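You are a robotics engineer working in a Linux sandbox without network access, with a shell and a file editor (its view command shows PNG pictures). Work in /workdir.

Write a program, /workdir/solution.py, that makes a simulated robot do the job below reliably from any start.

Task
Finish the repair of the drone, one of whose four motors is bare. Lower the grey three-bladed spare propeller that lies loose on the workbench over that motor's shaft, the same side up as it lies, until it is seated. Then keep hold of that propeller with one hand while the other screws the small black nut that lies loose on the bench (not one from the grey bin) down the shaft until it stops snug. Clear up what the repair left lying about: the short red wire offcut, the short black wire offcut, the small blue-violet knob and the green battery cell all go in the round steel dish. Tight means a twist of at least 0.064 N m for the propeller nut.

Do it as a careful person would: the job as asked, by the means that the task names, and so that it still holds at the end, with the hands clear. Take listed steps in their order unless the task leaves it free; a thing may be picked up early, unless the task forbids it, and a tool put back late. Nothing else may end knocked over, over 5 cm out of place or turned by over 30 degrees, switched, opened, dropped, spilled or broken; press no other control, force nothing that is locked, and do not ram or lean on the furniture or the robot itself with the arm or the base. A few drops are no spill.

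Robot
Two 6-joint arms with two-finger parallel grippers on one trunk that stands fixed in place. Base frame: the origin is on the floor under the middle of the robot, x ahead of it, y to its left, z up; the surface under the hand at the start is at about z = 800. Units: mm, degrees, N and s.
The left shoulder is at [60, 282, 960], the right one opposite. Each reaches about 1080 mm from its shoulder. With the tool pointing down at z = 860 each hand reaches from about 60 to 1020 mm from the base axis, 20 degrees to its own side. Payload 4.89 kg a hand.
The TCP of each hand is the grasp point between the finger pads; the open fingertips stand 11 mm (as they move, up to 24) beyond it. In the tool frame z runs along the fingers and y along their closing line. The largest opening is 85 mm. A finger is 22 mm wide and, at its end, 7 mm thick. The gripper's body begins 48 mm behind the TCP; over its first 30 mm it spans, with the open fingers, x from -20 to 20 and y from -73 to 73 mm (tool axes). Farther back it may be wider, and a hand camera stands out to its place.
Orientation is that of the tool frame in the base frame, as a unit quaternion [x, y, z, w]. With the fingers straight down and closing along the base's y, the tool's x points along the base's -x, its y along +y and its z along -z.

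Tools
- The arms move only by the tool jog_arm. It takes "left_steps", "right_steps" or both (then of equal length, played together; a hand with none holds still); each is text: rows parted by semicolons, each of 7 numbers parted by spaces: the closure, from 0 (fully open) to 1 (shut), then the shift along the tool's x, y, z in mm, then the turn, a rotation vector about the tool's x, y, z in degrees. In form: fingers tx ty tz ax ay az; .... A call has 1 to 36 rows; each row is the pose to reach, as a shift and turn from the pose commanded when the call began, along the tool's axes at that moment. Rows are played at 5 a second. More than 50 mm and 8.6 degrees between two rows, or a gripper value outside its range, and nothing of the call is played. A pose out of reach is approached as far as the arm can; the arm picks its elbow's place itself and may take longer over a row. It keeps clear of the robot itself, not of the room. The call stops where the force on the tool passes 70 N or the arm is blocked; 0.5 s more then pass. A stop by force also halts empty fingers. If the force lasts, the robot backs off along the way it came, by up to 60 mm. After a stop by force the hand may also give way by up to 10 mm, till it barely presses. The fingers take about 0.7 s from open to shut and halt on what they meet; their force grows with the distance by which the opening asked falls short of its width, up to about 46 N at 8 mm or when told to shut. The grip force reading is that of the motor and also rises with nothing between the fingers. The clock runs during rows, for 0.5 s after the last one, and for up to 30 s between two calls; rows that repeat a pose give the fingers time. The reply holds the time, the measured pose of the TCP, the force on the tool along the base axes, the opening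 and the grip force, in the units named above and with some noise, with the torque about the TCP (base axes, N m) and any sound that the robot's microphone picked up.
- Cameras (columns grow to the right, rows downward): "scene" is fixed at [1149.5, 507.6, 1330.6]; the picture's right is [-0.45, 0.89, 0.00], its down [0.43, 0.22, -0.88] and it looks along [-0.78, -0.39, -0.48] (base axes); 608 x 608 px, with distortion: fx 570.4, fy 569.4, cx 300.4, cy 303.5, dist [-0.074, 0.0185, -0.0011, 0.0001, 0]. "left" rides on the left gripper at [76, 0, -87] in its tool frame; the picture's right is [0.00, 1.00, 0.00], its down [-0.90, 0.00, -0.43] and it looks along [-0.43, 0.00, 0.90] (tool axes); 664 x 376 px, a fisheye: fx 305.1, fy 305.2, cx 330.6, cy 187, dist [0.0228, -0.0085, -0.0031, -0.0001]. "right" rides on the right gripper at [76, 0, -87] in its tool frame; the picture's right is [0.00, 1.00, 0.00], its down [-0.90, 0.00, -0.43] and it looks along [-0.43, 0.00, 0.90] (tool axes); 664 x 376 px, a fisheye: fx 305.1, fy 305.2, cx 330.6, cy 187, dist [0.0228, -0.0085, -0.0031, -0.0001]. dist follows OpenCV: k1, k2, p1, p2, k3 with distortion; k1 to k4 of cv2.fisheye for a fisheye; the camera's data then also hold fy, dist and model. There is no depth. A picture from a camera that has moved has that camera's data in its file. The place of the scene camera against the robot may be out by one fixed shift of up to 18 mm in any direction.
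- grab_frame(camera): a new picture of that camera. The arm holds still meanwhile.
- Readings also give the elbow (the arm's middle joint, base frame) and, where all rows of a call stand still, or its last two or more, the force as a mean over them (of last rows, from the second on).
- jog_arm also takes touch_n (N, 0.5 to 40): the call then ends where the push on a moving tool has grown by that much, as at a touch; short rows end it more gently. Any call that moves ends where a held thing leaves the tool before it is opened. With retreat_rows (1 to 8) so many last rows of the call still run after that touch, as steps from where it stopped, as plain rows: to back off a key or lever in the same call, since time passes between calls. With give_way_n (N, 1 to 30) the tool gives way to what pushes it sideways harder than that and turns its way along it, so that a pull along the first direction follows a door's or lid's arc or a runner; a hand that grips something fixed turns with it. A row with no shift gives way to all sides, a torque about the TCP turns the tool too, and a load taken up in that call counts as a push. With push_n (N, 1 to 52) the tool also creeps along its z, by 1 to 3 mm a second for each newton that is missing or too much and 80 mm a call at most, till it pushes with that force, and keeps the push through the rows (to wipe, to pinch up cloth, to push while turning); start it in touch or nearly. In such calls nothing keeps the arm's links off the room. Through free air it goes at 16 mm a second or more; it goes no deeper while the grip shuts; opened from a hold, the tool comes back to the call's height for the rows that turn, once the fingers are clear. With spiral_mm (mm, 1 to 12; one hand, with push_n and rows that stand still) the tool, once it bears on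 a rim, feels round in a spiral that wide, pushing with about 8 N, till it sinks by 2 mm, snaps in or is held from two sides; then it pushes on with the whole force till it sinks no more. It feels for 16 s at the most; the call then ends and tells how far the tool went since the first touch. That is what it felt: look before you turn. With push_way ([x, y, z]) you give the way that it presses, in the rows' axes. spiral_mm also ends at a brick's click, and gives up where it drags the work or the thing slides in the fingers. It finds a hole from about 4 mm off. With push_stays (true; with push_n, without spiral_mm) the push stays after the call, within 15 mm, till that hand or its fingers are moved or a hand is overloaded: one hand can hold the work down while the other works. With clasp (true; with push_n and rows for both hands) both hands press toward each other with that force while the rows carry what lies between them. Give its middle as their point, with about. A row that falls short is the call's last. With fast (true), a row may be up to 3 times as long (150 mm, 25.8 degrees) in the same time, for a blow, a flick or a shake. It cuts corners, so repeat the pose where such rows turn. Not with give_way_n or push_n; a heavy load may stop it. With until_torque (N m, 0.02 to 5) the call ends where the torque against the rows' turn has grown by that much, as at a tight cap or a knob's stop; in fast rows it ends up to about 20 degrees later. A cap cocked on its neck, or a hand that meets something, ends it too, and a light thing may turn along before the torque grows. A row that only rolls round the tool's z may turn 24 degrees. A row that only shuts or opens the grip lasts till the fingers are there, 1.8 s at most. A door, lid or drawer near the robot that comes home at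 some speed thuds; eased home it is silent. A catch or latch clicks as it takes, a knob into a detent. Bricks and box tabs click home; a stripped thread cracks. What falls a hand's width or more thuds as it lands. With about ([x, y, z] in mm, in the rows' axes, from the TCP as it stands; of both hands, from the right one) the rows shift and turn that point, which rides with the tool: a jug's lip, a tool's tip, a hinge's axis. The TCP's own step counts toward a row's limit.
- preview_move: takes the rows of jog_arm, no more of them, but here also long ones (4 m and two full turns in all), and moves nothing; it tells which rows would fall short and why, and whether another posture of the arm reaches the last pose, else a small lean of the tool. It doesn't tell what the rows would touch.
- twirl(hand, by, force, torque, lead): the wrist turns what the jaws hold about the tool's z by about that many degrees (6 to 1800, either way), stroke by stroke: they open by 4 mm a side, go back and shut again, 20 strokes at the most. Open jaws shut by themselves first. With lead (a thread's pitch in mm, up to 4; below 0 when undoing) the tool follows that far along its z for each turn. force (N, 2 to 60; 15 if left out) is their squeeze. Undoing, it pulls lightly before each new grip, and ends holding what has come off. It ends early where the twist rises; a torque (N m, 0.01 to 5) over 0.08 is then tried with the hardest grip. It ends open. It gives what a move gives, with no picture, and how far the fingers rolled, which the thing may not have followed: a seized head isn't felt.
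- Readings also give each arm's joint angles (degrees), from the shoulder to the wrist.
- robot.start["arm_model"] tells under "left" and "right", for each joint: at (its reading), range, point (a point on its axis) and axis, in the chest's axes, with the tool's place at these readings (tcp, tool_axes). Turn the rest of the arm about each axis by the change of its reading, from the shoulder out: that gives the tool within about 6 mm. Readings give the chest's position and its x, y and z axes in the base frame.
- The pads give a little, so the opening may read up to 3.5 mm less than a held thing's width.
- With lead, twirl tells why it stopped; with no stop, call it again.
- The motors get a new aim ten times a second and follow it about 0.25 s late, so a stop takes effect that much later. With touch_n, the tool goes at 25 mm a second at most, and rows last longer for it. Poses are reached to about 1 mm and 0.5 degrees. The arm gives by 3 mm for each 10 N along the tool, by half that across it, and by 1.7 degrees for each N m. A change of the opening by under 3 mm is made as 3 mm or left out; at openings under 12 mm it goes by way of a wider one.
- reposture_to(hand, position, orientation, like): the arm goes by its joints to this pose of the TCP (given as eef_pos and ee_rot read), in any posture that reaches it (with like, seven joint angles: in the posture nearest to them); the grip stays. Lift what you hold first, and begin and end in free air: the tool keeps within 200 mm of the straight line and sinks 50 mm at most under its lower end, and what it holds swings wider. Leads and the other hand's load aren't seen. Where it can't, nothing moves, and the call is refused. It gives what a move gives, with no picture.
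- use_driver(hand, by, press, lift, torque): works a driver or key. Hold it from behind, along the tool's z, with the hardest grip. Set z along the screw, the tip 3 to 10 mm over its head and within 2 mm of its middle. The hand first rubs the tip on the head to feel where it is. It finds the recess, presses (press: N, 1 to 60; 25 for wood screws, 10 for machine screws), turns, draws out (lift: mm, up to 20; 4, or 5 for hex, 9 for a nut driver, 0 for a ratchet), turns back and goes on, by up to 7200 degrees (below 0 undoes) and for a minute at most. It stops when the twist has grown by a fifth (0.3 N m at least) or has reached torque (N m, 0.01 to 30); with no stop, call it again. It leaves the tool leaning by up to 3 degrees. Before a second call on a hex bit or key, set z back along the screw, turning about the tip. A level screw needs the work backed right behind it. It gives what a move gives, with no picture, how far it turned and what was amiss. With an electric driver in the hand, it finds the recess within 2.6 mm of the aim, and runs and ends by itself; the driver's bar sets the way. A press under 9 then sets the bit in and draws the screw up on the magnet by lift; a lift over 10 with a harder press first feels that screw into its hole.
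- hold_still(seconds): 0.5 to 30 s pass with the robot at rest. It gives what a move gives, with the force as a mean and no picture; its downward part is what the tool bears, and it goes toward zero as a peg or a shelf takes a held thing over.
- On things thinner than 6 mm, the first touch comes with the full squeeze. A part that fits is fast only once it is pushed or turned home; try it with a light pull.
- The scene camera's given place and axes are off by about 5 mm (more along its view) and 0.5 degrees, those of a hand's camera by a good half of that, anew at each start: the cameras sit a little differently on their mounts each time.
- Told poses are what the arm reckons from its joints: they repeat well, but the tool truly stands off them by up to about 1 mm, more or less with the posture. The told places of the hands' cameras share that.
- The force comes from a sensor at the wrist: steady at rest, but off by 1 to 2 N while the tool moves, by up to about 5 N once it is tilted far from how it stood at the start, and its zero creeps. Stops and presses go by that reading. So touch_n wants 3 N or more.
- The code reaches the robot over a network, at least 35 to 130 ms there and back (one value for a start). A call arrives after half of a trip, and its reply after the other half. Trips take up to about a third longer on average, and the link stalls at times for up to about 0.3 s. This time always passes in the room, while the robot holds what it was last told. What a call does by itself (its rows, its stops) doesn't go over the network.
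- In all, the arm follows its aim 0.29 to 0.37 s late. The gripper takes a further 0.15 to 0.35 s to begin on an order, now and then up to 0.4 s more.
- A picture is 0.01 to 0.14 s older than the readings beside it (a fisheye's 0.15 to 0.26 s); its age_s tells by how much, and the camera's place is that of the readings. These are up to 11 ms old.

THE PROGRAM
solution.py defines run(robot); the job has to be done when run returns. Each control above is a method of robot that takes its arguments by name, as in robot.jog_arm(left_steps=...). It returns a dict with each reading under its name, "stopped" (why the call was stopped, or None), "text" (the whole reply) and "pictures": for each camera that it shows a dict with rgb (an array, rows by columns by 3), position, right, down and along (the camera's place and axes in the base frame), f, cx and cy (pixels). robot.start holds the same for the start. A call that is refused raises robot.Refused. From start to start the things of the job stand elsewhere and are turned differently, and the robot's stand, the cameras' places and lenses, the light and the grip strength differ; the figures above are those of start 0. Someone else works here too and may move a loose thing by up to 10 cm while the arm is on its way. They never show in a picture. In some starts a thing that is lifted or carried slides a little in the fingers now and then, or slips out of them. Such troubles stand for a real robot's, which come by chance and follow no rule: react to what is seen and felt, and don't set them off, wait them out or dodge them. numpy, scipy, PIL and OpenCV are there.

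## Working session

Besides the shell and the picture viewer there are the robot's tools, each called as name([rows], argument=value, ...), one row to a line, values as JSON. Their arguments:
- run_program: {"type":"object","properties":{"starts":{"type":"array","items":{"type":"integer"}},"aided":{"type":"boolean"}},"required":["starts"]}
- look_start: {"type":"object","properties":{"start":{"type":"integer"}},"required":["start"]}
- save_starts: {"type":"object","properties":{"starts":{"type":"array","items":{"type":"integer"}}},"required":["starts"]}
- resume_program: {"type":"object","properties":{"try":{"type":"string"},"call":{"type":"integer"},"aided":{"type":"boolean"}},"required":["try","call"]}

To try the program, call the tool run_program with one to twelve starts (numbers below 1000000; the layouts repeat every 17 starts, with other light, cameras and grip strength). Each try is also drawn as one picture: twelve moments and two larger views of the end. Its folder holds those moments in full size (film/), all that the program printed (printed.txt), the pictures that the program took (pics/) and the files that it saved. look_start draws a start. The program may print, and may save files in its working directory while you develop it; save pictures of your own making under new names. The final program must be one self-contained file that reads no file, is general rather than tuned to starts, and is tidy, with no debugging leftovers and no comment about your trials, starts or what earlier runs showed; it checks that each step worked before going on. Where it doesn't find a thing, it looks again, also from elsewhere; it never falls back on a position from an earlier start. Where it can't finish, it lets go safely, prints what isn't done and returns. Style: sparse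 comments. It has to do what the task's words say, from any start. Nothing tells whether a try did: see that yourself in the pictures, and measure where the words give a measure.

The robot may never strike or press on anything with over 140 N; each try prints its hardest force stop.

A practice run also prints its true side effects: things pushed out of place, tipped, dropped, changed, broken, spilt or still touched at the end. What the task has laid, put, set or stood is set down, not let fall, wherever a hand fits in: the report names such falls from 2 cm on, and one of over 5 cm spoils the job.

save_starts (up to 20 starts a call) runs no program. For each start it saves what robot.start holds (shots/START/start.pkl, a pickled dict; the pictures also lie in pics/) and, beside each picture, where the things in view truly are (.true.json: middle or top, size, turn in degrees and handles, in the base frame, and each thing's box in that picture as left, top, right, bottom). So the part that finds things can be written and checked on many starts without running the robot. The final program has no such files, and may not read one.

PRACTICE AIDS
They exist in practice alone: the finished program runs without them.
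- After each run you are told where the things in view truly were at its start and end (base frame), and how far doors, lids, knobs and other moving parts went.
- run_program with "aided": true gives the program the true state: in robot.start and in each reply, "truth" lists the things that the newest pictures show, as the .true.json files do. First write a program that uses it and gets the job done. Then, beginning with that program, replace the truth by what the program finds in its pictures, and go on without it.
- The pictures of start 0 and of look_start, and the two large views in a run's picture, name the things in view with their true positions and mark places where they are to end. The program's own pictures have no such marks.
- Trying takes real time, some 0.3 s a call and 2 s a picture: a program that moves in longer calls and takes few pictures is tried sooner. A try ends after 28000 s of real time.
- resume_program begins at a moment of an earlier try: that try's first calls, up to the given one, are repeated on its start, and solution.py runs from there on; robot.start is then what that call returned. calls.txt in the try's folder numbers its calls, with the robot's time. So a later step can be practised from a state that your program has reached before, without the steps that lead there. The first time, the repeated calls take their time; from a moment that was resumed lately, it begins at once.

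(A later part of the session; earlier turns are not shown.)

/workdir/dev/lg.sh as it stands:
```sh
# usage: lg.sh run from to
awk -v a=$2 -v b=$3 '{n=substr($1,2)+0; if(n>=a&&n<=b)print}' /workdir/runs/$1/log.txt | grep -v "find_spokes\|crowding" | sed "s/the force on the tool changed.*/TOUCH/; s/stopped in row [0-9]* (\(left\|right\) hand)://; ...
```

```bash
cd /workdir; f(){ sh dev/lg.sh 046_start$1 $2 $3 150 | grep -v "t8\|find_\|preview" | sed "s/TRUTH.*('propeller', \([0-9]*, [0-9-]*, 8[0-5][^)]*\)).*/T \1/" | grep -v TRUTH; }; f 408 91 102; f 408 124 136; f 408 158 168; echo; f 405 91 102; echo; f 404 96 109; echo; f 410 90 100; f 410 300 313; echo; f 407 100 133
```

```text
[91 170s] agreed (propeller) -> S([658.36  64.35 808.  ] a-34 s3.00)
[92 170s] roomiest () -> ([657.79  62.61 828.39],yaw-108/lean30)
[92 170s] lies_handy () -> False
[93 170s] roomiest () -> ([611.56  41.69 824.69],yaw26/lean0)
[96 181s]   l  [611.4, 42.0, 874.9] F [0.5, 0.1, 0.3] op 34.4
[99 187s]   l t4 [612.0, 41.9, 823.0] F [0.0, -0.3, 0.8] op 34.4  TOUCH
[100 190s]   l {'push_n': 8} [612.1, 41.4, 824.7] F [-0.9, 0.7, 7.0] op 12.8
[101 191s]   l t6 [611.8, 42.4, 836.0] F [-0.2, -0.9, -0.1] op 11.5  the held thing left the tool
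[101 191s] PRINT fit the propeller: it slipped out of the fingers
[124 230s] agreed (propeller) -> S([658.98  66.7  808.  ] a-32 s3.00)
[125 230s] roomiest () -> ([658.47  64.95 828.39],yaw-106/lean30)
[125 230s] lies_handy () -> False
[126 230s] roomiest () -> ([613.03  42.35 824.69],yaw28/lean0)
[129 242s]   l  [614.0, 42.5, 875.3] F [0.6, -0.5, 0.6] op 34.0
[133 249s]   l t4 [613.6, 42.8, 823.1] F [0.6, 0.1, 0.9] op 34.0  TOUCH
[134 252s]   l {'push_n': 8} [614.1, 42.0, 824.4] F [0.1, -0.1, 5.8] op 13.1
[135 254s]   l t6 [612.8, 42.3, 826.4] F [0.3, -0.6, -0.3] op 14.8  TOUCH
[135 254s] PRINT fit the propeller: the left hand did not get there ( TOUCH
[136 256s] PRINT getting clear: it slipped out of the fingers
[158 292s] agreed (propeller) -> S([662.19  60.34 808.  ] a-34 s3.00)
[159 292s] roomiest () -> ([661.63  58.61 828.39],yaw-108/lean30)
[159 292s] lies_handy () -> False
[160 292s] roomiest () -> ([604.59  32.45 824.69],yaw26/lean0)
[163 303s]   l  [604.5, 32.8, 874.4] F [-0.5, -0.3, 0.9] op 34.0
[166 310s]   l t4 [604.9, 32.4, 823.0] F [-0.1, -0.1, 4.3] op 34.0
[167 312s]   l {'push_n': 8} [604.4, 32.6, 824.1] F [-0.4, 0.9, 9.4] op 12.4
[168 314s]   l  [604.3, 32.6, 824.2] F [1.2, -0.2, -0.3] op 26.8
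[168 314s] PRINT fit the propeller: the fingers did not close on it

[91 163s] agreed (propeller) -> S([560.73   8.01 808.  ] a-37 s3.00)
[92 163s] roomiest () -> ([560.07   6.3  828.39],yaw-111/lean30)
[92 163s] lies_handy () -> False
[93 163s] roomiest () -> ([523.88  -7.57 824.69],yaw23/lean0)
[96 175s]   l  [523.6, -7.1, 874.2] F [-0.1, -0.1, 0.3] op 34.3
[99 181s]   l t4 [523.7, -7.7, 823.1] F [-0.2, 0.0, 0.2] op 34.3  TOUCH
[100 183s]   l {'push_n': 8} [523.9, -8.1, 825.2] F [-2.4, 2.0, 9.6] op 13.6
[101 185s]   l t6 [524.0, -8.3, 837.5] F [0.1, -0.2, -0.1] op 14.3  TOUCH
[102 186s]   l t6 [524.0, -7.8, 840.0] F [-0.2, 0.1, -0.4] op 10.8
[102 186s] PRINT fit the propeller: it slipped out of the fingers

[97 167s] agreed (propeller) -> S([664.25  48.29 808.  ] a-29 s3.00)
[98 167s] roomiest () -> ([663.83  46.52 828.39],yaw-103/lean30)
[98 167s] lies_handy () -> False
[99 167s] roomiest () -> ([629.9   27.79 824.69],yaw31/lean0)
[102 178s]   l  [630.7, 28.0, 874.5] F [0.0, -0.1, 0.2] op 34.3
[106 186s]   l t4 [630.0, 27.5, 823.4] F [0.3, 0.1, 1.0] op 34.3  TOUCH
[107 188s]   l {'push_n': 8} [630.6, 27.5, 825.6] F [-2.9, 0.2, 7.9] op 13.3
[108 190s]   l t6 [629.4, 28.2, 836.0] F [0.0, -0.6, -0.1] op 13.3  the held thing left the tool
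[108 190s] PRINT fit the propeller: the left hand did not get there ( the held thing left the tool
[109 192s] PRINT getting clear: it slipped out of the fingers

[90 165s] agreed (propeller) -> S([614.94  45.39 808.  ] a-31 s3.00)
[91 165s] roomiest () -> ([614.46  43.64 828.39],yaw-105/lean30)
[91 165s] lies_handy () -> False
[92 165s] roomiest () -> ([579.87  26.16 824.69],yaw29/lean0)
[95 176s]   l  [580.2, 25.8, 874.4] F [-0.8, 0.2, 0.4] op 33.5
[98 182s]   l t4 [579.9, 25.9, 822.5] F [-0.6, 0.4, 0.5] op 33.5  TOUCH
[99 185s]   l {'push_n': 8} [580.2, 25.8, 824.4] F [-1.6, -0.5, 8.1] op 13.3
[100 187s]   l t6 [579.7, 26.5, 835.6] F [-0.4, 0.4, -0.2] op 10.5  the held thing left the tool
[100 187s] PRINT fit the propeller: it slipped out of the fingers
[301 538s]   l t6 [620.1, 46.8, 828.7] F [-0.8, -0.2, 0.1] op 26.4
[302 540s]   l  [620.1, 46.7, 828.8] F [-0.7, -0.2, 0.4] op 13.3
[303 542s]   l  [620.2, 47.3, 863.8] F [-0.5, -0.7, -0.3] op 13.3
[303 542s] carry from [620.2  47.3 863.8]
[305 548s]   l  [618.1, 41.6, 863.2] F [-1.3, 0.9, -0.3] op 13.3
[306 550s]   l  [618.2, 40.0, 864.0] F [-0.9, 0.5, 0.3] op 13.3
[306 550s] carry to [618.2  40.  864. ]
[307 552s]   l  [618.2, 40.0, 923.2] F [-0.9, 0.4, -0.8] op 13.3
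[308 554s]   l  [707.5, 16.9, 923.2] F [-0.7, 0.3, -0.2] op 13.3
[309 554s] aim_hub () -> [-9.12  0.52 18.54]
[310 557s]   l  [751.0, 29.3, 920.3] F [-0.6, 0.2, -0.3] op 13.3
[310 557s] DROP 2 [ -0.26   1.22 120.3 ]
[311 559s]   l  [751.0, 29.3, 920.3] F [-0.5, 0.3, -0.2] op 29.4
[312 561s]   l  [751.0, 29.3, 920.3] F [-0.5, 0.3, -0.1] op 0.0
[312 561s] PRINT fit the propeller: it slipped out of the fingers
[313 562s] PRINT NOT DONE: fit the propeller
[313 562s] attempt (fit the propeller,propeller) -> False

[100 177s]   l  [609.5, 79.4, 828.9] F [1.2, 0.5, 1.1] op 13.3
[101 180s]   l  [609.4, 79.2, 863.8] F [1.1, 0.3, -0.1] op 13.3
[101 180s] carry from [609.4  79.2 863.8]
[103 185s]   l  [614.8, 80.7, 864.4] F [-0.1, 0.0, 0.6] op 13.3
[104 188s]   l  [616.8, 81.5, 863.5] F [-0.4, -0.5, -1.3] op 13.3
[104 188s] carry to [616.8  81.5 863.5]
[105 189s]   l  [617.0, 81.4, 922.6] F [0.0, -0.2, -1.7] op 13.3
[106 192s]   l  [707.6, 64.6, 923.2] F [-0.6, -0.1, -1.5] op 13.3
[107 192s] aim_hub () -> [-9.24 -0.2  18.55]
[108 195s]   l  [751.4, 78.4, 921.2] F [-0.1, 0.1, -1.1] op 13.3
[108 195s] DROP 2 [ -0.28   0.47 121.2 ]
[109 196s]   l  [751.4, 78.4, 921.2] F [-0.5, -0.2, -1.2] op 30.0
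[110 198s]   l  [751.4, 78.5, 921.2] F [-0.6, -0.2, -1.4] op 0.0
[110 198s] PRINT fit the propeller: it slipped out of the fingers
[119 210s]   l  [751.8, 76.6, 916.2] F [0.3, -0.1, 0.2] op 8.5
[121 214s]   l t6 [751.8, 76.9, 900.9] F [0.0, 0.7, 6.0] op 8.5
[122 215s]   l  [752.0, 77.0, 900.8] F [-1.3, 1.2, 9.7] op 8.5
[123 216s]   l  [752.1, 77.0, 900.6] F [-2.8, 1.9, 15.5] op 8.5
[124 218s]   l  [752.1, 77.0, 900.5] F [-3.7, 2.1, 19.6] op 8.9
[125 219s]   l  [751.8, 77.1, 899.6] F [-4.7, 2.6, 23.5] op 8.9 heard: snap
[126 220s]   l  [751.9, 77.1, 899.8] F [-0.5, 0.8, 4.6] op 8.5
[133 226s] attempt (fit the propeller,propeller) -> True
```

```bash
cd /workdir && wc -l src/*.py && cat src/d_job.py
```

```text
   74 src/a_head.py
  274 src/b_see.py
  226 src/c_move.py
  698 src/d_job.py
   70 src/z_dev.py
 1342 total


# ---------------------------------------------------------------- the job

OVERVIEWS = {'left': [(400, 340, 290), (580, 290, 240), (450, 110, 240), (730, 60, 220)],
             'right': [(710, -170, 250), (560, -130, 260), (370, -170, 260)]}
LOOKOUTS = {'left': list(itertools.product((250, 420, 590, 760), (-130, 120, 370))),
            'right': list(itertools.product((250, 420, 590, 760), (-380, -130, 120)))}
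THREAD_PITCH = 0.8
THREAD_TURNS = 6
TIGHT = 0.12
SMALL_LOAD = [(x, 0, 24) for x in (-35, -20, 20, 35)]

# Turns of the hand against a thing, each with its cost.
ANY_WAY = dict.fromkeys(range(0, 360, 15), 0)
ACROSS = {turn + skew: 6 * abs(skew) for turn in (0, 180) for skew in (0, -15, 15)}
ONE_WAY = {turn: 5 * abs(turn) for turn in range(-180, 180, 15)}
# The openings to come with and to ask for, those that mean a hold, the fingertips' height, and the ways to try.
Grip = namedtuple('Grip', 'width shut least most tips turns leans shifts', defaults=(None,) * 3)
WIRE_GRIP = Grip(22, 0, 2.5, 9, 0.0, ACROSS, (0, -15, 15, -30, 30), (-13, 13))
GRIPS = {
    'nut': Grip(20, 0, 7, 11, 1.5, ANY_WAY, (0, 45), (0,)),
    'nut on its side': Grip(20, 5, 6.3, 11, 1.5, ONE_WAY, (0, 45), (-4,)),
    'nut on its head': Grip(20, 6, 7.3, 11, 1.5, ANY_WAY, (0, 45), (0,)),
    'hub': Grip(26, 0, 11, 15, 1.5),
    'blade': Grip(34, 11, 12.5, 20, 0.0, {0: 0, 180: 0}, (0, -20, 20), (40, 52, 64)),
    'red wire': WIRE_GRIP,
    'black wire': WIRE_GRIP,
    'knob': Grip(36, 0, 11, 24, 3.0, ANY_WAY, (0, -20, 20), (0,)),
    'cell': Grip(33, 0, 14, 21, 3.0, ACROSS, (0, -20, 20), (0,)),
}
# Where each leftover goes: x and y from the dish's middle, and the way it is to lie.
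SLOTS = {'red wire': (-7, 22, 90), 'black wire': (-7, -22, 90), 'knob': (-29, 0, 0), 'cell': (22, 0, 90)}


def along_blades(rotor, radii, sides=(0,)):
    """Points at these distances along each blade and beside it."""
    return np.array([rotor.place + radius * heading(rotor.angle + turn) + side * heading(rotor.angle + turn + 90)
                     for turn in (0, 120, 240) for radius in radii for side in sides])


def distance_to_line(points, start, end):
    way = end - start
    share = np.clip((points - start) @ way / (way @ way + 1e-9), 0, 1)
    return np.linalg.norm(points - start - share[..., None] * way, axis=-1)


def corner_at(point, yaw, lean, opening):
    """The pose that has the lowest part of the fingertips at a point."""
    axes = pointing_down(yaw, lean)
    return point + 11 * np.sign(lean) * axes[:, 0] - finger_reach(opening) * axes[:, 2], axes


def hub_grip(hub, blade):
    """The tool leans so that its fingers' corners fit between the blades' roots."""
    return corner_at(at_height(hub, BENCH + GRIPS['hub'].tips) + heading(blade - 14), blade + 166, 30, 13)


def blade_grip(shaft, blade):
    """From the blade's tip, a finger on either edge of it, rolled to its pitch."""
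    out = heading(blade)
    normal = np.sin(np.radians(20)) * heading(blade + 90) + np.cos(np.radians(20)) * UP
    sin, cos = np.sin(np.radians(50)), np.cos(np.radians(50))
    x, z = cos * out - sin * normal, -sin * out - cos * normal
    return at_height(shaft, MOTOR_TOP + 6.7) + 56 * out + 11 * x - 12 * z, np.array([x, np.cross(z, x), z]).T


class Job:
    def __init__(self, robot):
        self.robot = robot
        readings = dict(robot.start)
        self.left, self.right = Hand(robot, 'left', readings), Hand(robot, 'right', readings)
        self.last_seen = {}
        self.lifted = set()
        self.rotors = {}
        self.motor_views = []
        self.nut_turns = 0.0
        self.shaft = self.rotor = self.dish = self.propeller_home = None

    # ------------------------------------------------------------ finding

    @property
    def overviews(self):
        return self.left.overviews + self.right.overviews

    def survey(self):
        self.right.park()
        for hand in (self.left, self.right):
            hand.overviews = []
            for x, y, height in OVERVIEWS[hand.side]:
                hand.travel(np.array([x, y, BENCH + height], float), pointing_down())
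                hand.overviews.append(hand.look())
            hand.park()
        views = self.right.overviews[:2]
        self.rotors['neighbour'] = find_rotor(views, views[0].centre + [50, 0, 0], 170, MOTOR_TOP + 6)

    def candidates(self, views, name):
        """What may be the named thing in these views, the likeliest first."""
        if name in KINDS:
            found = [thing for view in views for thing in view.things(name)]
        else:
            found = [spot(view, name, view.centre, 0.65 * view.half, 0.75) for view in views]
        found = [thing for thing in found if thing and self.workable(name, thing.place)]
        found.sort(key=lambda thing: apart(thing.place, self.shaft) if name == 'nut' else -thing.score)
        return [thing.place for thing in found]

    def workable(self, name, place):
        if name in SLOTS and apart(place, self.dish) < DISH_RADIUS:
            return False
        return 200 < place[0] < 900 and abs(place[1]) < (560 if name == 'propeller' else 480)

    def guesses(self, hand, name):
        """Places to look at: where it last was, what the overviews show, then a search of the bench."""
        if name in self.last_seen:
            yield self.last_seen[name]
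        yield from self.candidates(self.overviews if name in KINDS else hand.overviews, name)[:5]
        middle = self.last_seen.get(name, hand.place)
        for x, y in [middle[:2], *sorted(LOOKOUTS[hand.side], key=lambda lookout: apart(lookout, middle))]:
            with suppress(OutOfReach):
                view = self.view_of(hand, np.array([x, y, BENCH]), height=BENCH + 230)
                yield from self.candidates([view], name)[:2]

    def view_of(self, hand, place, twist=0, back=0, height=CRUISE):
        """Looks at a place with the wrist rolled by twist, or by less where the arm cannot."""
        hand.width = 85.0
        for share in (1, 0.7, 0.4, 0):
            yaw = hand.facing(place) + share * twist
            pose = at_height(place - back * heading(yaw), height), pointing_down(yaw)
            if hand.can_travel(*pose):
                hand.travel(*pose)
                return hand.look()
        raise OutOfReach('the hand cannot get there')

    def locate(self, hand, name):
        """Finds a thing and looks at it from all round; gives it with the views."""
        tried = []
        for guess in self.guesses(hand, name):
            visits = sum(apart(guess, place) < 25 for place in tried)
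            if visits >= 2:
                continue
            tried.append(guess)
            with suppress(OutOfReach):
                views = [self.view_of(hand, guess, 60 * visits)]
                first = spot(views[0], name, guess, 120)
                if first and self.workable(name, first.place):
                    marks = self.look_round(hand, name, first.place, views)
                    if len(marks) >= 2:
                        return self.agreed(hand, name, marks), [View(view.picture, hand.mount) for view in views]
        raise Trouble('it is nowhere to be seen')

    def look_round(self, hand, name, place, views):
        within = 10 if hand.calibrated and name != 'propeller' else 28
        wanted = 2 if hand.calibrated else 3
        marks = [(views[0], spot(views[0], name, place, 8))]
        for twist in (120, -120, -60, 60):
            if len(views) >= 3 and sum(thing is not None for _, thing in marks) >= wanted:
                break
            views.append(self.view_of(hand, place, twist, 45))
            marks.append((views[-1], spot(views[-1], name, place, within)))
        return [(view, thing) for view, thing in marks if thing]

    def agreed(self, hand, name, marks):
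        places = np.array([thing.place for _, thing in marks])
        if name == 'propeller':
            places = np.array([find_hub(view, at_height(thing.place, BENCH + HUB_HEIGHT), 5).place
                               for view, thing in marks])
        place = places.mean(0)
        if name in ('motor', 'red wire', 'black wire') and not hand.calibrated and len(marks) >= 3:
            place[:2] = hand.calibrate([(view, thing.place) for view, thing in marks])
        period = 120 if name == 'propeller' else 180
        turns = sum(np.exp(2j * np.pi * thing.angle / period) for _, thing in marks)
        self.last_seen[name] = place
        return Sighting(place, np.angle(turns) * period / (2 * np.pi), len(marks))

    # ------------------------------------------------------------ keeping clear

    def crowding(self, points, views):
        """A cost for points that come near anything; the last axis but one is summed over."""
        room = np.max([points[..., 2] - TALLEST, *(view.room(points) for view in views)], 0)
        from_above = np.max([room, *(view.room(points) for view in self.overviews)], 0)
        room = np.where(points[..., 2] > BENCH + 30, from_above, room)
        known = np.full(room.shape, 50.0)
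        if self.dish is not None:
            section = np.stack([np.linalg.norm(points[..., :2] - self.dish[:2], axis=-1), points[..., 2]], -1)
            room[section[..., 0] < DISH_RADIUS + 15] = 50
            known = distance_to_line(section, np.array([FLOOR_RADIUS, DISH_FLOOR]), np.array([DISH_RADIUS, DISH_RIM]))
        for rotor in self.rotors.values():
            for tip in along_blades(rotor, [84]):
                known = np.minimum(known, distance_to_line(points, rotor.place, tip) - 10)
        known = np.minimum(known, self.off_motor(points))
        return (np.clip(6 - room, 0, 12) ** 2 + 5 * np.clip(7 - known, 0, None) ** 2).sum(-1)

    def off_motor(self, points):
        """Distance to the repaired motor and the leg under it."""
        if self.shaft is None:
            return np.full(points.shape[:-1], 50.0)
        return distance_to_line(points, at_height(self.shaft, BENCH), at_height(self.shaft, MOTOR_TOP - 2)) - 22

    def roomiest(self, hand, options, width, views):
        """The best of (place, axes, cost) for coming down along the fingers."""
        shape = hand_points(width)
        shape = np.concatenate([shape, shape[shape[:, 2] < -17] - [0, 0, 25]])
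        options = [(place, axes, cost) for place, axes, cost in options
                   if abs(hand.twist(place, axes)) <= TWIST_LIMIT and self.off_motor(place + shape @ axes.T).min() > 0]
        if options:
            costs = self.crowding(np.array([place + shape @ axes.T for place, axes, _ in options]), views)
            for k in np.argsort(costs + [option[2] for option in options]):
                if hand.can_travel(*options[k][:2]):
                    return options[k][:2]
        raise OutOfReach('the hand cannot get there')

    def carry(self, hand, place, axes, views, load):
        """Takes a load, given as points of the tool, to over a pose: low and over bare bench where it can."""
        shape, ways = np.concatenate([hand_points(hand.opening), load]), []
        for lift, detour in [*itertools.product((0, 25), range(-240, 241, 40)), (65, 0)]:
            start = drawn_back(hand.place, hand.axes, lift), hand.axes
            goal = drawn_back(place, axes, max(start[0][2] - place[2], 35)), axes
            direct = hand.route(start, goal, 10)
            halfway, half_turned = direct[len(direct) // 2]
            halfway = halfway + detour * heading(bearing(goal[0] - start[0]) + 90), half_turned
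            poses = hand.route(start, halfway, 10) + hand.route(halfway, goal, 10)
            cost = self.crowding(np.array([p + shape @ a.T for p, a in poses]), views).max()
            ways.append((cost + 5 * lift + abs(detour) / 4, [start] * (lift > 0) + [halfway] * (detour != 0) + [goal]))
        ways.sort(key=lambda way: way[0])
        for pose in next((stops for _, stops in ways if hand.can_follow(stops)), ways[0][1]):
            hand.go(*pose, pace=25)

    def open_spot(self, near, radius):
        """A place by a point, on its far side from the right arm, with so much bare bench round it."""
        spots = [at_height(near + [x, y, 0], BENCH) for x in range(-160, 21, 20) for y in range(0, 181, 20)]
        spots = np.array(sorted(spots, key=lambda place: apart(place, near)))
        room = np.max([view.room(spots) for view in self.overviews + self.motor_views], 0)
        return spots[np.argmax(np.minimum(room, radius))]

    # ------------------------------------------------------------ picking up

    def grips(self, hand, thing, grip):
        """Ways to take a small thing. A bent wire is taken by one of its straight halves."""
        for (turn, cost), lean, shift in itertools.product(grip.turns.items(), grip.leans, grip.shifts):
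            yaw = thing.angle + turn
            aim = at_height(thing.place, BENCH + grip.tips) + shift * heading(thing.angle)
            beyond = np.sign(lean) * np.interp(abs(lean), [30, 45], [4, 0])
            place, axes = corner_at(aim + beyond * heading(yaw), yaw, lean, grip.least)
            yield place, axes, cost + 3 * abs(lean) + abs(hand.twist(place, axes)) / 10

    def close_on(self, hand, place, axes, grip):
        """Comes down to a pose and takes hold; for the flattest things the fingertips rest on the bench."""
        hand.go(place - 8 * axes[:, 2], axes, pace=5, touch_n=8)
        hand.go(place + 3.5 * UP, axes, pace=3, touch_n=8)
        hand.settle(place + 3.5 * UP)
        if grip.tips:
            hand.go(at_height(hand.place, place[2]), pace=1.5, touch_n=6)
        elif hand.reach(place - 4 * UP, pace=1, touch_n=4) and hand.place[2] > place[2] + 1.4:
            hand.reach(place - 3 * UP, pace=1, touch_n=4)
        hand.grasp(grip.least, grip.most, grip.shut, pressing=not grip.tips)

    def take(self, hand, name, thing, views, grip):
        """Picks a small thing off the bench."""
        place, axes = self.roomiest(hand, self.grips(hand, thing, grip), grip.width, views)
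        hand.width = grip.width
        hand.travel(place - 50 * axes[:, 2], axes)
        view = hand.look()
        now = spot(view, name, thing.place, 120)
        if apart(now.place, thing.place) > 8 if now else view.room(thing.place[None])[0] > 15:
            self.last_seen[name] = (now or thing).place
            raise Trouble('it has been moved')
        self.close_on(hand, place, axes, grip)
        self.lifted.add(name)
        hand.go(drawn_back(place, axes, 45), axes, pace=8)

    # ------------------------------------------------------------ the propeller

    def find_shaft(self):
        motor, views = self.locate(self.left, 'motor')
        views += [self.view_of(self.left, motor.place, twist, 0, BENCH + 125) for twist in (-90, 0, 90)]
        marks = []
        for view in views:
            spokes = spot(view, 'motor', motor.place, 6)
            if spokes:
                top = find_shaft_top(view, spokes.place, 3)
< truncated lines 288-360 >
...  if seen.score < 0.2:
            raise Trouble('the hub has shifted in the fingers')
        if not motor:
            self.shaft = None
            raise Trouble('the motor is not where it was')
        self.shaft = at_height(motor.place, SHAFT_TOP)
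        return hand.axes.T @ (seen.place - hand.place) + [0.4, 0, 0]

    def lower_onto_shaft(self, foot, axes, depth, least):
        """Lowers a held bore, whose foot is a point of the tool, over the shaft; gives how far it sank, or 0."""
        hand = self.left

        def sunk():
            return SHAFT_TOP - (hand.place + hand.axes @ foot)[2]

        hand.go(self.shaft + 7 * UP - axes @ foot, axes, pace=10)
        hand.settle(self.shaft + 3 * UP, foot)
        rest = hand.force[2]
        hand.reach(hand.place - (depth - sunk()) * UP, pace=1, touch_n=6)
        for feel in ({}, {'spiral_mm': 3}):
            if sunk() < least:
                hand.press(8, rows=6, **feel)
        bore = at_height(hand.place + hand.axes @ foot, SHAFT_TOP)
        if sunk() < least or apart(bore, self.shaft) > 3.5:
            hand.nudge(6 * UP)
            caught = hand.force[2] < rest - 4
            if not caught:
                hand.go(hand.place + (sunk() + 10) * UP, pace=5)
                return 0
            hand.nudge(-4 * UP)
        self.shaft = bore
        return max(sunk(), least)

    def press_until_snap(self, rest, most):
        hand = self.left
        for _ in range(12):
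            if hand.snapped or hand.force[2] - rest > most:
                break
            hand.nudge(-2.6 * UP, rows=2)
        hand.nudge(0.45 * max(hand.force[2] - rest, 0) * UP)

    def press_hub(self):
        """Pushes the hub home with the fingertips on either side of the shaft."""
        hand = self.left
        axes = pointing_down(hand.facing(self.shaft))
        hand.width = 8.0
        hand.travel(self.shaft + (finger_reach(8) + 7) * UP, axes)
        hand.settle(self.shaft + (finger_reach(8) + 3) * UP)
        rest = hand.force[2]
        hand.reach(hand.place - 14 * UP, pace=1.5, touch_n=6)
        self.press_until_snap(rest, 48)
        hand.rise()

    def put_on_propeller(self):
        hand = self.left
        propeller, views, hub = self.take_propeller()
        before_motor = self.shaft + 120 * heading(bearing(-self.shaft))
        place, axes = hub_grip(before_motor, bearing(SHOULDERS['right'] - self.shaft) + 120)
        self.carry(hand, place, axes, views + self.motor_views, self.held_blades(propeller))
        hand.go(at_height(hand.place, (self.beside_shaft(axes) - axes @ hub)[2]), axes, pace=15)
        rest, hand.snapped = hand.force[2], False
        for _ in range(3):
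            hub = self.aim_hub(hub, axes)
            if self.lower_onto_shaft(hub - HUB_HEIGHT * axes.T @ UP, axes, 16, 5):
                break
        else:
            raise Trouble('the hub does not go over the shaft')
        hand.held_width = None
        self.press_until_snap(rest, 28)
        hand.open(GRIPS['hub'].width)
        hand.go(hand.place + 40 * UP, pace=10)

    def mounted_propeller(self):
        """Looks for the propeller on the motor, and follows the drone if that has been shifted."""
        place = self.shaft
        with suppress(OutOfReach):
            for _ in range(2):
                views = [self.view_of(self.left, place, twist) for twist in (90, 0)]
                rotor = find_rotor(views, place, 8, MOTOR_TOP + 5.5, 1.0)
                if rotor.score > 0.25:
                    tops = [find_shaft_top(view, rotor.place, 3) for view in views]
                    places = [top.place for top in tops if top.score > 0.33] or [rotor.place]
                    self.shaft, self.rotors['spare'] = at_height(np.mean(places, 0), SHAFT_TOP), rotor
                    return rotor
                place = find_rotor(views, place, 90, MOTOR_TOP + 5.5).place
        return None

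    def fit_propeller(self):
        if self.shaft is None:
            self.find_shaft()
        if 'propeller' not in self.lifted or not self.mounted_propeller():
            self.put_on_propeller()
        if not self.left.snapped:
            self.press_hub()
        self.rotor = self.mounted_propeller()
        if not self.rotor:
            raise Trouble('the propeller is not on the motor')
        if not self.left.snapped:
            print('The propeller is on the shaft, but was not heard to snap home.')

    # ------------------------------------------------------------ the nut

    def hold_propeller(self):
        hand = self.right
        towards = bearing(SHOULDERS['right'] - self.shaft)
        place, axes = blade_grip(self.shaft, towards + wrap(self.rotor.angle - towards, 120))
        self.rotor = None
        hand.width = 40
        hand.travel(place - 40 * axes[:, 2], axes)
        hand.go(place, axes, pace=5, touch_n=8)
        hand.width = 11
        hand.nudge(0, rows=4)
        self.check_hold()

    def check_hold(self):
        if self.right.opening < 12.5:
            raise Trouble('the blade is not between the fingers')

    def let_go_of_propeller(self):
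        hand = self.right
        if hand.place[2] < CRUISE - 5:
            hand.open(40)
        hand.park()

    def aim_nut(self, depth, axes):
        """Holds the nut over the shaft and measures both in one picture; gives the nut's foot in the tool."""
        hand = self.left
        hand.travel(at_height(self.shaft, BENCH + 150), axes)
        view = hand.look()
        top = find_shaft_top(view, self.shaft, 20)
        if top.score < 0.36:
            top = find_shaft_top(view, self.shaft, 2.5)
        if top.score < 0.22:
            raise Trouble('the shaft is not where it was')
        self.shaft = top.place
        self.check_nut()
        offset, clearness = nut_in_fingers(view, hand.place, hand.axes, depth - 3.5)
        if clearness > 0.15 and abs(offset) > 5:
            raise Trouble('the nut has shifted in the fingers')
        return np.array([offset if clearness > 0.15 else 0.0, 0.0, depth])

    def move_nut(self, lean):
        """Lets the held nut down on open bench; by a steeper lean than it was taken with, it tips over."""
        hand = self.left
        spots = [np.array([x, y, BENCH + 1]) for x in range(360, 561, 40) for y in range(20, 421, 40)]
        options = [(*corner_at(point, hand.facing(point) + twist, lean, 9), 0)
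                   for point in spots for twist in (-90, 90)]
        place, axes = self.roomiest(hand, options, 60, self.overviews)
        self.carry(hand, place, axes, self.motor_views, SMALL_LOAD)
        hand.set_down(place, axes)
        self.last_seen['nut'] = place + finger_reach(9) * axes[:, 2]
        hand.rise()

    def take_nut(self):
        """Picks the nut up from straight above. One that has fallen awkwardly is first stood on its flange."""
        hand = self.left
        for _ in range(8):
            nut, views = self.locate(hand, 'nut')
            top = nut_top(views, nut.place) if 'nut' in self.lifted else UP
            grip = GRIPS['nut' if top[2] > 0.5 else 'nut on its side' if top[2] > -0.5 else 'nut on its head']
            self.take(hand, 'nut', nut._replace(angle=bearing(-top)), views, grip)
            if hand.lean > 20:
                self.move_nut(hand.lean)
            elif top[2] > 0.5:
                self.check_nut()
                return views
            else:
                self.move_nut(60)
        raise Trouble('it will not stand on its flange')

    def check_nut(self):
        if self.left.opening < GRIPS['nut'].least:
            raise Trouble('the nut has shifted in the fingers')

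    def put_on_nut(self, axes):
        hand = self.left
        views = self.take_nut()
        depth, self.nut_turns = hand.taken_at[0][2] - BENCH, 0.0
        aside = self.open_spot(self.shaft + [-150, 160, 0], 40)
        self.carry(hand, aside + depth * UP, axes, views + self.motor_views, SMALL_LOAD)
        self.hold_propeller()
        for _ in range(3):
            sunk = self.lower_onto_shaft(self.aim_nut(depth, axes), axes, 8.5, 2.6)
            if sunk > 7:
                hand.rise()
                self.let_go_of_propeller()
                self.move_nut(60)
                raise Trouble('it was upside down and passed the thread')
            if sunk:
                return
        raise Trouble('the nut does not go over the shaft')

    def nut_level(self, turns):
        """The TCP's place for gripping the nut after so many turns."""
        to_go = THREAD_PITCH * np.clip(THREAD_TURNS - turns, 0, THREAD_TURNS)
        return at_height(self.shaft, MOTOR_TOP + HUB_HEIGHT + to_go + GRIPS['nut'].tips + finger_reach(9))

    def nut_is_on_shaft(self, axes):
        hand = self.left
        hand.width = 20
        hand.travel(self.shaft + (finger_reach(9) + 6) * UP, axes)
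        hand.go(self.nut_level(THREAD_TURNS - 1), axes, pace=2, touch_n=6)
        hand.open(0)
        width = hand.opening
        hand.open(16)
        return 6.5 < width < 10.5

    def turn_nut(self, degrees):
        """Tells whether the nut came to a stop."""
        hand = self.left
        self.check_hold()
        stopped = hand.use(self.robot.twirl, hand='left', by=degrees, force=20, torque=TIGHT,
                           lead=float(np.copysign(THREAD_PITCH, degrees)))
        self.nut_turns += np.copysign(hand.readings['fingers rolled'], degrees) / 360
        if stopped and 'twist' not in stopped:
            raise Trouble(stopped)
        return bool(stopped)

    def screw_down(self):
        hand, eased = self.left, False
        hand.open(16)
        for _ in range(6):
            hand.settle(self.nut_level(self.nut_turns))
            if self.turn_nut(1080):
                if eased or self.nut_turns > THREAD_TURNS - 1.5:
                    return
                self.turn_nut(-270)
                eased = True
        raise Trouble('the nut does not get tight')

    def fit_nut(self):
        axes = pointing_down(bearing(SHOULDERS['right'] - self.shaft) + 95)
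        self.rotor = self.rotor or self.mounted_propeller()
        if not self.rotor:
            raise Trouble('the propeller is not on the motor')
        if 'nut' in self.lifted and self.nut_is_on_shaft(axes):
            self.hold_propeller()
        else:
            self.put_on_nut(axes)
        self.screw_down()
        self.left.rise()
        self.let_go_of_propeller()

    # ------------------------------------------------------------ clearing up

    def placings(self, name, middle):
        """Poses of the loaded right hand that put the thing's middle near its slot in the dish."""
        hand = self.right
        x, y, direction = SLOTS[name]
        for share, turn, skew in itertools.product((1, 0.8, 0.5), (0, 180), (0, -15, 15, -45, 45, 90)):
            axes = pointing_down(direction + turn + skew, hand.lean)
            place = at_height(self.dish + [share * x, share * y, 0], DISH_FLOOR + KINDS[name].height) - axes @ middle
            roll = abs(hand.twist(place, axes) - hand.twist(hand.place, hand.axes))
            yield place, axes, 300 * (1 - share) + 3 * abs(skew) + roll / 20

    def follow_dish(self, view):
        """Tells whether the dish still stands where it did, and keeps track of it."""
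        dish = find_dish(view, self.dish, 110)
        stayed = apart(dish.place, self.dish) < 5
        if dish.score < (0.2 if stayed else 0.36):
            self.dish = None
            raise Trouble('the dish is not where it was')
        if not stayed:
            self.dish = self.last_seen['dish'] = dish.place
        return stayed

    def lies_in_dish(self, name):
        kind = KINDS[name]
        for twist in (0, 120):
            view = self.view_of(self.right, self.dish, twist)
            self.follow_dish(view)
            x, y = square(view.half + 1e-6, view.step)
            middle = view.slide(at_height(self.dish, DISH_FLOOR + kind.height), BENCH) - view.centre
            mask = view.colours[kind.colour]
            if kind.colour == 'dark':
                light = view.tint.mean(2)
                mask = mask & (light < 0.65 * cv2.morphologyEx(light, cv2.MORPH_CLOSE, disc(5 / view.step)))
            mask = mask & (np.hypot(x - middle[0], y - middle[1]) < FLOOR_RADIUS)
            if patches(mask, 0.6 * kind.length[0] * kind.thickness[0] / view.step ** 2).any():
                return True
        return False

    def clear_away(self, name):
        hand = self.right
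        if self.dish is None:
            self.dish = self.locate(hand, 'dish')[0].place
        if name in self.lifted and self.lies_in_dish(name):
            return
        thing, views = self.locate(hand, name)
        self.take(hand, name, thing, views, GRIPS[name])
        middle = hand.taken_at[1].T @ (thing.place - hand.taken_at[0]) * [1, 0, 1]
        for _ in range(3):
            place, axes = self.roomiest(hand, self.placings(name, middle), hand.opening + 8, views)
            self.carry(hand, place, axes, views, SMALL_LOAD)
            views.append(hand.look())
            if self.follow_dish(views[-1]):
                break
        else:
            raise Trouble('the dish is not clear to see')
        hand.set_down(place, axes)
        if not self.lies_in_dish(name):
            raise Trouble('it is not in the dish')

    # ------------------------------------------------------------ the whole

    def attempt(self, title, step, name=None, tries=10):
        for _ in range(tries):
            try:
                step()
                return True
            except (Trouble, self.robot.Refused) as trouble:
                print(f'{title}: {trouble}')
                if isinstance(trouble, Slipped):
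                    self.last_seen[name] = (self.right if name in SLOTS else self.left).place
                self.get_clear(name)
        print(f'NOT DONE: {title}')
        return False

    def get_clear(self, name):
        for _ in range(3):
            try:
                if name == 'nut':
                    if self.left.held_width is None:
                        self.left.back_off()
                    self.left.rise()
                    self.let_go_of_propeller()
                self.left.back_off()
                self.right.back_off()
                return
            except (Trouble, self.robot.Refused) as trouble:
                print(f'getting clear: {trouble}')

    def run(self):
        self.attempt('look over the bench', self.survey)
        if self.attempt('fit the propeller', self.fit_propeller, 'propeller'):
            self.attempt('screw down the nut', self.fit_nut, 'nut')
        else:
            print('NOT DONE: screw down the nut')
        self.attempt('move the left hand away', self.left.park)
        for name in SLOTS:
            self.attempt(f'put the {name} in the dish', lambda: self.clear_away(name), name)
        self.attempt('move the right hand away', self.right.park)


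def run(robot):
    Job(robot).run()
```

```bash
cd /workdir && cat src/a_head.py src/c_move.py; cat dev/e26.py; cat dev/ed.py
```

```text
"""Fits the spare propeller and its nut to the drone, then clears the leftovers into the dish."""
import itertools
from collections import namedtuple
from contextlib import suppress
from functools import cached_property

import cv2
import numpy as np
from scipy import ndimage, optimize
from scipy.spatial.transform import Rotation

BENCH = 800.0
UP = np.array([0.0, 0.0, 1.0])
MOTOR_TOP = BENCH + 67.5
SHAFT_TOP = BENCH + 84.5
HUB_HEIGHT = 8.0
DISH_RIM = BENCH + 30.0
DISH_RADIUS = 64.0
DISH_FLOOR = BENCH + 14.0
FLOOR_RADIUS = 53.7
TALLEST = BENCH + 90.0
NUT_OUTLINE = ((5.0, -3.5), (5.0, -2.6), (4.4, 1.5), (3.5, 3.5))

# alone: the least share of bare bench round the thing.
Kind = namedtuple('Kind', 'colour height length thickness alone')
KINDS = {
    'nut': Kind('dark', 2.0, (7, 16), (5.5, 13), 0.6),
    'red wire': Kind('red', 2.3, (32, 50), (3, 8.5), 0.6),
    'black wire': Kind('dark', 2.3, (32, 50), (3, 8.5), 0.6),
    'knob': Kind('violet', 9.0, (15, 36), (14, 27), 0.35),
    'cell': Kind('green', 9.0, (54, 82), (13, 27), 0.25),
}
Sighting = namedtuple('Sighting', 'place angle score')


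class Trouble(Exception):
    """A step cannot go on."""


class Slipped(Trouble):
    """The hand has lost what it held."""


class OutOfReach(Trouble):
    """The arm cannot take a pose."""


def heading(degrees):
    a = np.radians(degrees)
    return np.stack([np.cos(a), np.sin(a), np.zeros_like(a)], -1)


def bearing(vector):
    return float(np.degrees(np.arctan2(vector[1], vector[0])))


def wrap(degrees, period=360.0):
    return (degrees + period / 2) % period - period / 2


def at_height(place, z):
    return np.array([place[0], place[1], z], float)


def apart(a, b):
    return float(np.hypot(a[0] - b[0], a[1] - b[1]))


def pointing_down(yaw=0.0, lean=0.0):
    """Tool axes, fingers down; lean tips the wrist away from the camera's side."""
    turn = Rotation.from_euler('z', yaw, degrees=True).as_matrix()
    tip = Rotation.from_euler('y', lean, degrees=True).as_matrix()
    return turn @ np.diag([-1.0, 1.0, -1.0]) @ tip



# ---------------------------------------------------------------- moving

SHOULDERS = {'left': np.array([60.0, 282.0, 960.0]), 'right': np.array([60.0, -282.0, 960.0])}
CRUISE = BENCH + 160
TWIST_LIMIT = 150


def finger_reach(opening):
    return float(np.interp(opening, [0, 13, 25, 40, 60, 85], [24.5, 24.7, 24.3, 23.1, 19.2, 11.0]))


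def hand_points(opening):
    """Points on the outside of the gripper and its camera, in the tool frame."""
    tip, pad, knuckle = finger_reach(opening), opening / 2, 63 + opening / 8
    points = [(x, y, z) for x, z in ((70, -92), (90, -81), (101, -104), (-55, -80)) for y in (-15, 15)]
    points += [(-50, y, z) for y in (-30, 30) for z in (-130, -180, -230)]
    for z in (tip, 12, 0, -10, -18, -35, -52, -68, -85):
        wide = np.interp(-z, [10, 18, 68], [pad + 8, pad + 32, knuckle])
        thick = np.interp(-z, [10, 18, 35], [11, 14, 19])
        across = np.linspace(pad, wide, 2 if z > -18 else 4)
        points += [(x, side * y, z) for x in (-thick, 0, thick) for side in (-1, 1) for y in across]
    return np.array(points, float)


def drawn_back(place, axes, lift):
    """The place so much higher, back along the fingers unless they lie nearly level."""
    return place + lift * (axes[:, 2] / axes[2, 2] if axes[2, 2] < -0.55 else UP)


def cruising(place, axes):
    return drawn_back(place, axes, max(CRUISE - place[2], 0))


class Hand:
    def __init__(self, robot, side, readings):
        self.robot, self.side, self.readings = robot, side, readings
        self.mount = np.zeros(6)
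        self.calibrated = False
        self.overviews = []
        self.width = 85.0
        self.held_width = None
        self.taken_at = None
        self.snapped = False

    @property
    def place(self):
        return np.array(self.readings[self.side + '_eef_pos'], float)

    @property
    def axes(self):
        return Rotation.from_quat(self.readings[self.side + '_ee_rot']).as_matrix()

    @property
    def opening(self):
        return float(self.readings[self.side + '_opening'])

    @property
    def force(self):
        return np.array(self.readings[self.side + '_force'], float)

    @property
    def lean(self):
        return float(np.degrees(np.arcsin(self.axes[2, 0])))

    def facing(self, place):
        return bearing(place - SHOULDERS[self.side])

    def twist(self, place, axes):
        """How far the wrist is rolled from the middle of its range."""
        return wrap(bearing(axes[:, 1]) - 90 - self.facing(place))

    def look(self):
        return View(self.robot.grab_frame(camera=self.side)['pictures'][self.side], self.mount)

    def use(self, tool, **arguments):
        reply = tool(**arguments)
        self.readings.update(reply)
        self.snapped |= any(line.startswith('heard') and 'snap' in line for line in reply['text'].splitlines())
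        return reply['stopped']

    def steps(self, poses):
        """Poses in the base frame as this hand's rows."""
        place, axes = self.place, self.axes
        rows, last = [], np.zeros(3)
        for p, a in poses:
            turn = Rotation.from_matrix(axes.T @ a).as_rotvec(degrees=True)
            if np.linalg.norm(turn - last) > 180:
                turn *= 1 - 360 / np.linalg.norm(turn)
            rows.append(' '.join(f'{value:.3f}' for value in (1 - self.width / 85, *(axes.T @ (p - place)), *turn)))
            last = turn
        return {self.side + '_steps': ';'.join(rows)}

    def play(self, poses, **options):
        """Runs through poses; tells why the call was stopped, if it was."""
        stopped = self.use(self.robot.jog_arm, **self.steps(poses), **options)
        if self.held_width is not None and self.opening < max(0.4 * self.held_width, self.width + 1):
            self.held_width = None
            raise Slipped('it slipped out of the fingers')
        return stopped

    def route(self, start, goal, pace=45, turn=8):
        """Poses on the straight way between two poses, rolling the way that the wrist can."""
        yaws = [self.facing(place) + self.twist(place, axes) for place, axes in (start, goal)]
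        leans = [Rotation.from_euler('z', -yaw, degrees=True) * Rotation.from_matrix(axes)
                 for yaw, (_, axes) in zip(yaws, (start, goal))]
        way, swing = goal[0] - start[0], yaws[1] - yaws[0]
        tip = (leans[1] * leans[0].inv()).as_rotvec(degrees=True)
        count = int(np.ceil(max(np.linalg.norm(way) / pace, np.linalg.norm([swing, *tip]) / turn, 1)))
        return [(start[0] + share * way,
                 (Rotation.from_euler('z', yaws[0] + share * swing, degrees=True)
                  * Rotation.from_rotvec(share * tip, degrees=True) * leans[0]).as_matrix())
                for share in np.arange(1, count + 1) / count]

    def reach(self, place, axes=None, pace=45, **options):
        """Goes straight to a pose, until a stop; tells why it stopped, if it did."""
        goal = place, self.axes if axes is None else axes
        turn, most, rest = (18, 9, 2) if options.get('fast') else (8, 20, 1)
        while True:
            poses = self.route((self.place, self.axes), goal, pace, turn)
            if len(poses) <= most:
                return self.play(poses + poses[-1:] * rest, **options)
            stopped = self.play(poses[:most], **options)
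            if stopped:
                return stopped
            if np.linalg.norm(self.place - poses[most - 1][0]) > 15:
                raise OutOfReach('the arm cannot follow')

    def go(self, place, axes=None, pace=45, **options):
        for _ in range(2):
            stopped = self.reach(place, axes, pace, **options)
            if np.linalg.norm(self.place - place) < (3 if stopped else 12):
                return
            if stopped:
                raise Trouble(f'the {self.side} hand did not get there ({stopped})')
        raise OutOfReach('the hand cannot get there')

    def nudge(self, shift, rows=3, **options):
        return self.play([(self.place + shift, self.axes)] * rows, **options)

    def press(self, force, rows, **options):
        return self.nudge(0, rows, push_n=force, push_way=(self.axes.T @ -UP).tolist(), **options)

    def settle(self, place, point=(0, 0, 0)):
        """Brings a point of the tool as near to a place as the arm's finest step allows."""
        for _ in range(5):
            error = place - self.place - self.axes @ point
            if np.abs(error).max() < 0.6:
                return
            if self.nudge(error * (np.abs(error) >= 0.6), rows=2, touch_n=8):
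                raise Trouble('something is in the way')

    def rise(self):
        if self.place[2] < CRUISE - 5:
            self.go(cruising(self.place, self.axes), pace=25)

    def travel(self, place, axes):
        """Goes over everything on the bench, and comes down along the fingers."""
        self.rise()
        if self.held_width is None:
            self.go(cruising(place, axes), axes, pace=65, fast=True)
        else:
            self.go(cruising(place, axes), axes, pace=35)
        if place[2] < CRUISE - 1:
            self.go(place, axes, pace=15)

    def can_follow(self, stops):
        starts = [(self.place, self.axes), *stops]
        poses = [pose for start, goal in zip(starts, stops) for pose in self.route(start, goal, 80, 25)]
        return 'fall short' not in self.robot.preview_move(**self.steps(poses))['text']

    def can_travel(self, place, axes):
        return self.can_follow([(cruising(self.place, self.axes), self.axes), (cruising(place, axes), axes),
                                (place, axes)])

    def park(self):
        self.travel(np.array([400.0, np.copysign(450, SHOULDERS[self.side][1]), BENCH + 260]), pointing_down())

    def open(self, width):
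        self.width, self.held_width = width, None
        self.nudge(0, rows=2)

    def grasp(self, least, most, width, pressing):
        self.width = width
        if pressing:
            self.press(8, rows=3)
        else:
            self.nudge(0)
        if not least < self.opening < most:
            self.open(self.opening + 14)
            raise Trouble('the fingers did not close on it')
        self.held_width, self.taken_at = self.opening, (self.place, self.axes)

    def set_down(self, place, axes):
        """Lowers what is held until it is at the place or touches, and lets go."""
        self.reach(place + 6 * UP, axes, pace=5, touch_n=7)
        if self.place[2] < place[2] + 9:
            self.reach(place, axes, pace=1.5, touch_n=5)
        if self.place[2] > place[2] + 14:
            raise Trouble('something is in the way')
        self.open(self.opening + 8)

    def back_off(self):
        """Puts back what is carried, lets go of anything else and gets clear."""
        if self.held_width is not None:
            place, axes = self.taken_at
            self.travel(place - 40 * axes[:, 2], axes)
            self.set_down(place + 0.5 * UP, axes)
        elif self.opening > self.width + 2:
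            self.open(min(self.opening + 14, 85))
        self.rise()

    def calibrate(self, marks):
        """Fits the camera's mount so that all marks, (view, place), stand on one upright line."""
        pixels = [view.pixel(place) for view, place in marks]

        def misfit(x):
            errors = [View(view.picture, x[:6]).pixel(at_height(x[6:], place[2])) - uv
                      for (view, place), uv in zip(marks, pixels)]
            return np.concatenate([np.ravel(errors) / 0.4, x[:3] / 2.0, x[3:6] / 0.25])

        start = np.r_[self.mount, np.mean([place[:2] for _, place in marks], 0)]
        fit = optimize.least_squares(misfit, start, loss='soft_l1', f_scale=2.0)
        self.mount, self.calibrated = fit.x[:6], True
        return fit.x[6:]

def run(robot):
    j = Job(_Robot(robot)); j.survey(); h = j.left
    k0 = int(abs(robot.start['left_eef_pos'][0]) * 10) % 6
    todo = [(k0 + i) % 6 for i in (0, 2, 3)]
    go = h.go
    def drop():
        _log('DROP', todo[0], h.place - at_height(j.shaft, BENCH)); todo.pop(0)
        w, held = h.width, h.held_width
        h.open(30); h.width = w; h.held_width = held; h.nudge(0, rows=4)
    def g(place, axes=None, **k):
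        if todo and h.held_width and 11 < h.held_width < 14.5 and j.shaft is not None:
            d0, d1, z = apart(h.place, j.shaft), apart(place, j.shaft), place[2]
            ax = h.axes if axes is None else axes
            c = todo[0]
            if c == 0 and z > 915 and 100 < d1 < 170: go(place, axes, **k); drop()
            if c == 1 and z > 915 and 25 < d1 < 70: go(place, axes, **k); drop()
            if c == 2 and z > 915 and d1 < 10: go(place, axes, **k); drop()
            if c == 3 and z > 915 and 25 < d1 < 70: go((place + h.place) / 2, axes, **k); drop()
            if c == 4 and z < 915 and d1 > 200 and apart(place, h.place) > 50: go(place, axes, **k); drop()
            if c == 5 and z > 915 and d1 < 10: go((place + h.place) / 2, axes, **k); drop()
        go(place, axes, **k)
    h.go = g
    j.attempt('fit the propeller', j.fit_propeller, 'propeller', 8)
def sub(fn, a, b):
    s=open(fn).read(); assert s.count(a)==1,(fn,s.count(a),a); open(fn,'w').write(s.replace(a,b))
def between(fn, a, b, new):
    s=open(fn).read(); i=s.index(a); j=s.index(b,i); open(fn,'w').write(s[:i]+new+s[j:])
A,B,C,D,Z=['/workdir/src/'+n+'.py' for n in('a_head','b_see','c_move','d_job','z_dev')]
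```

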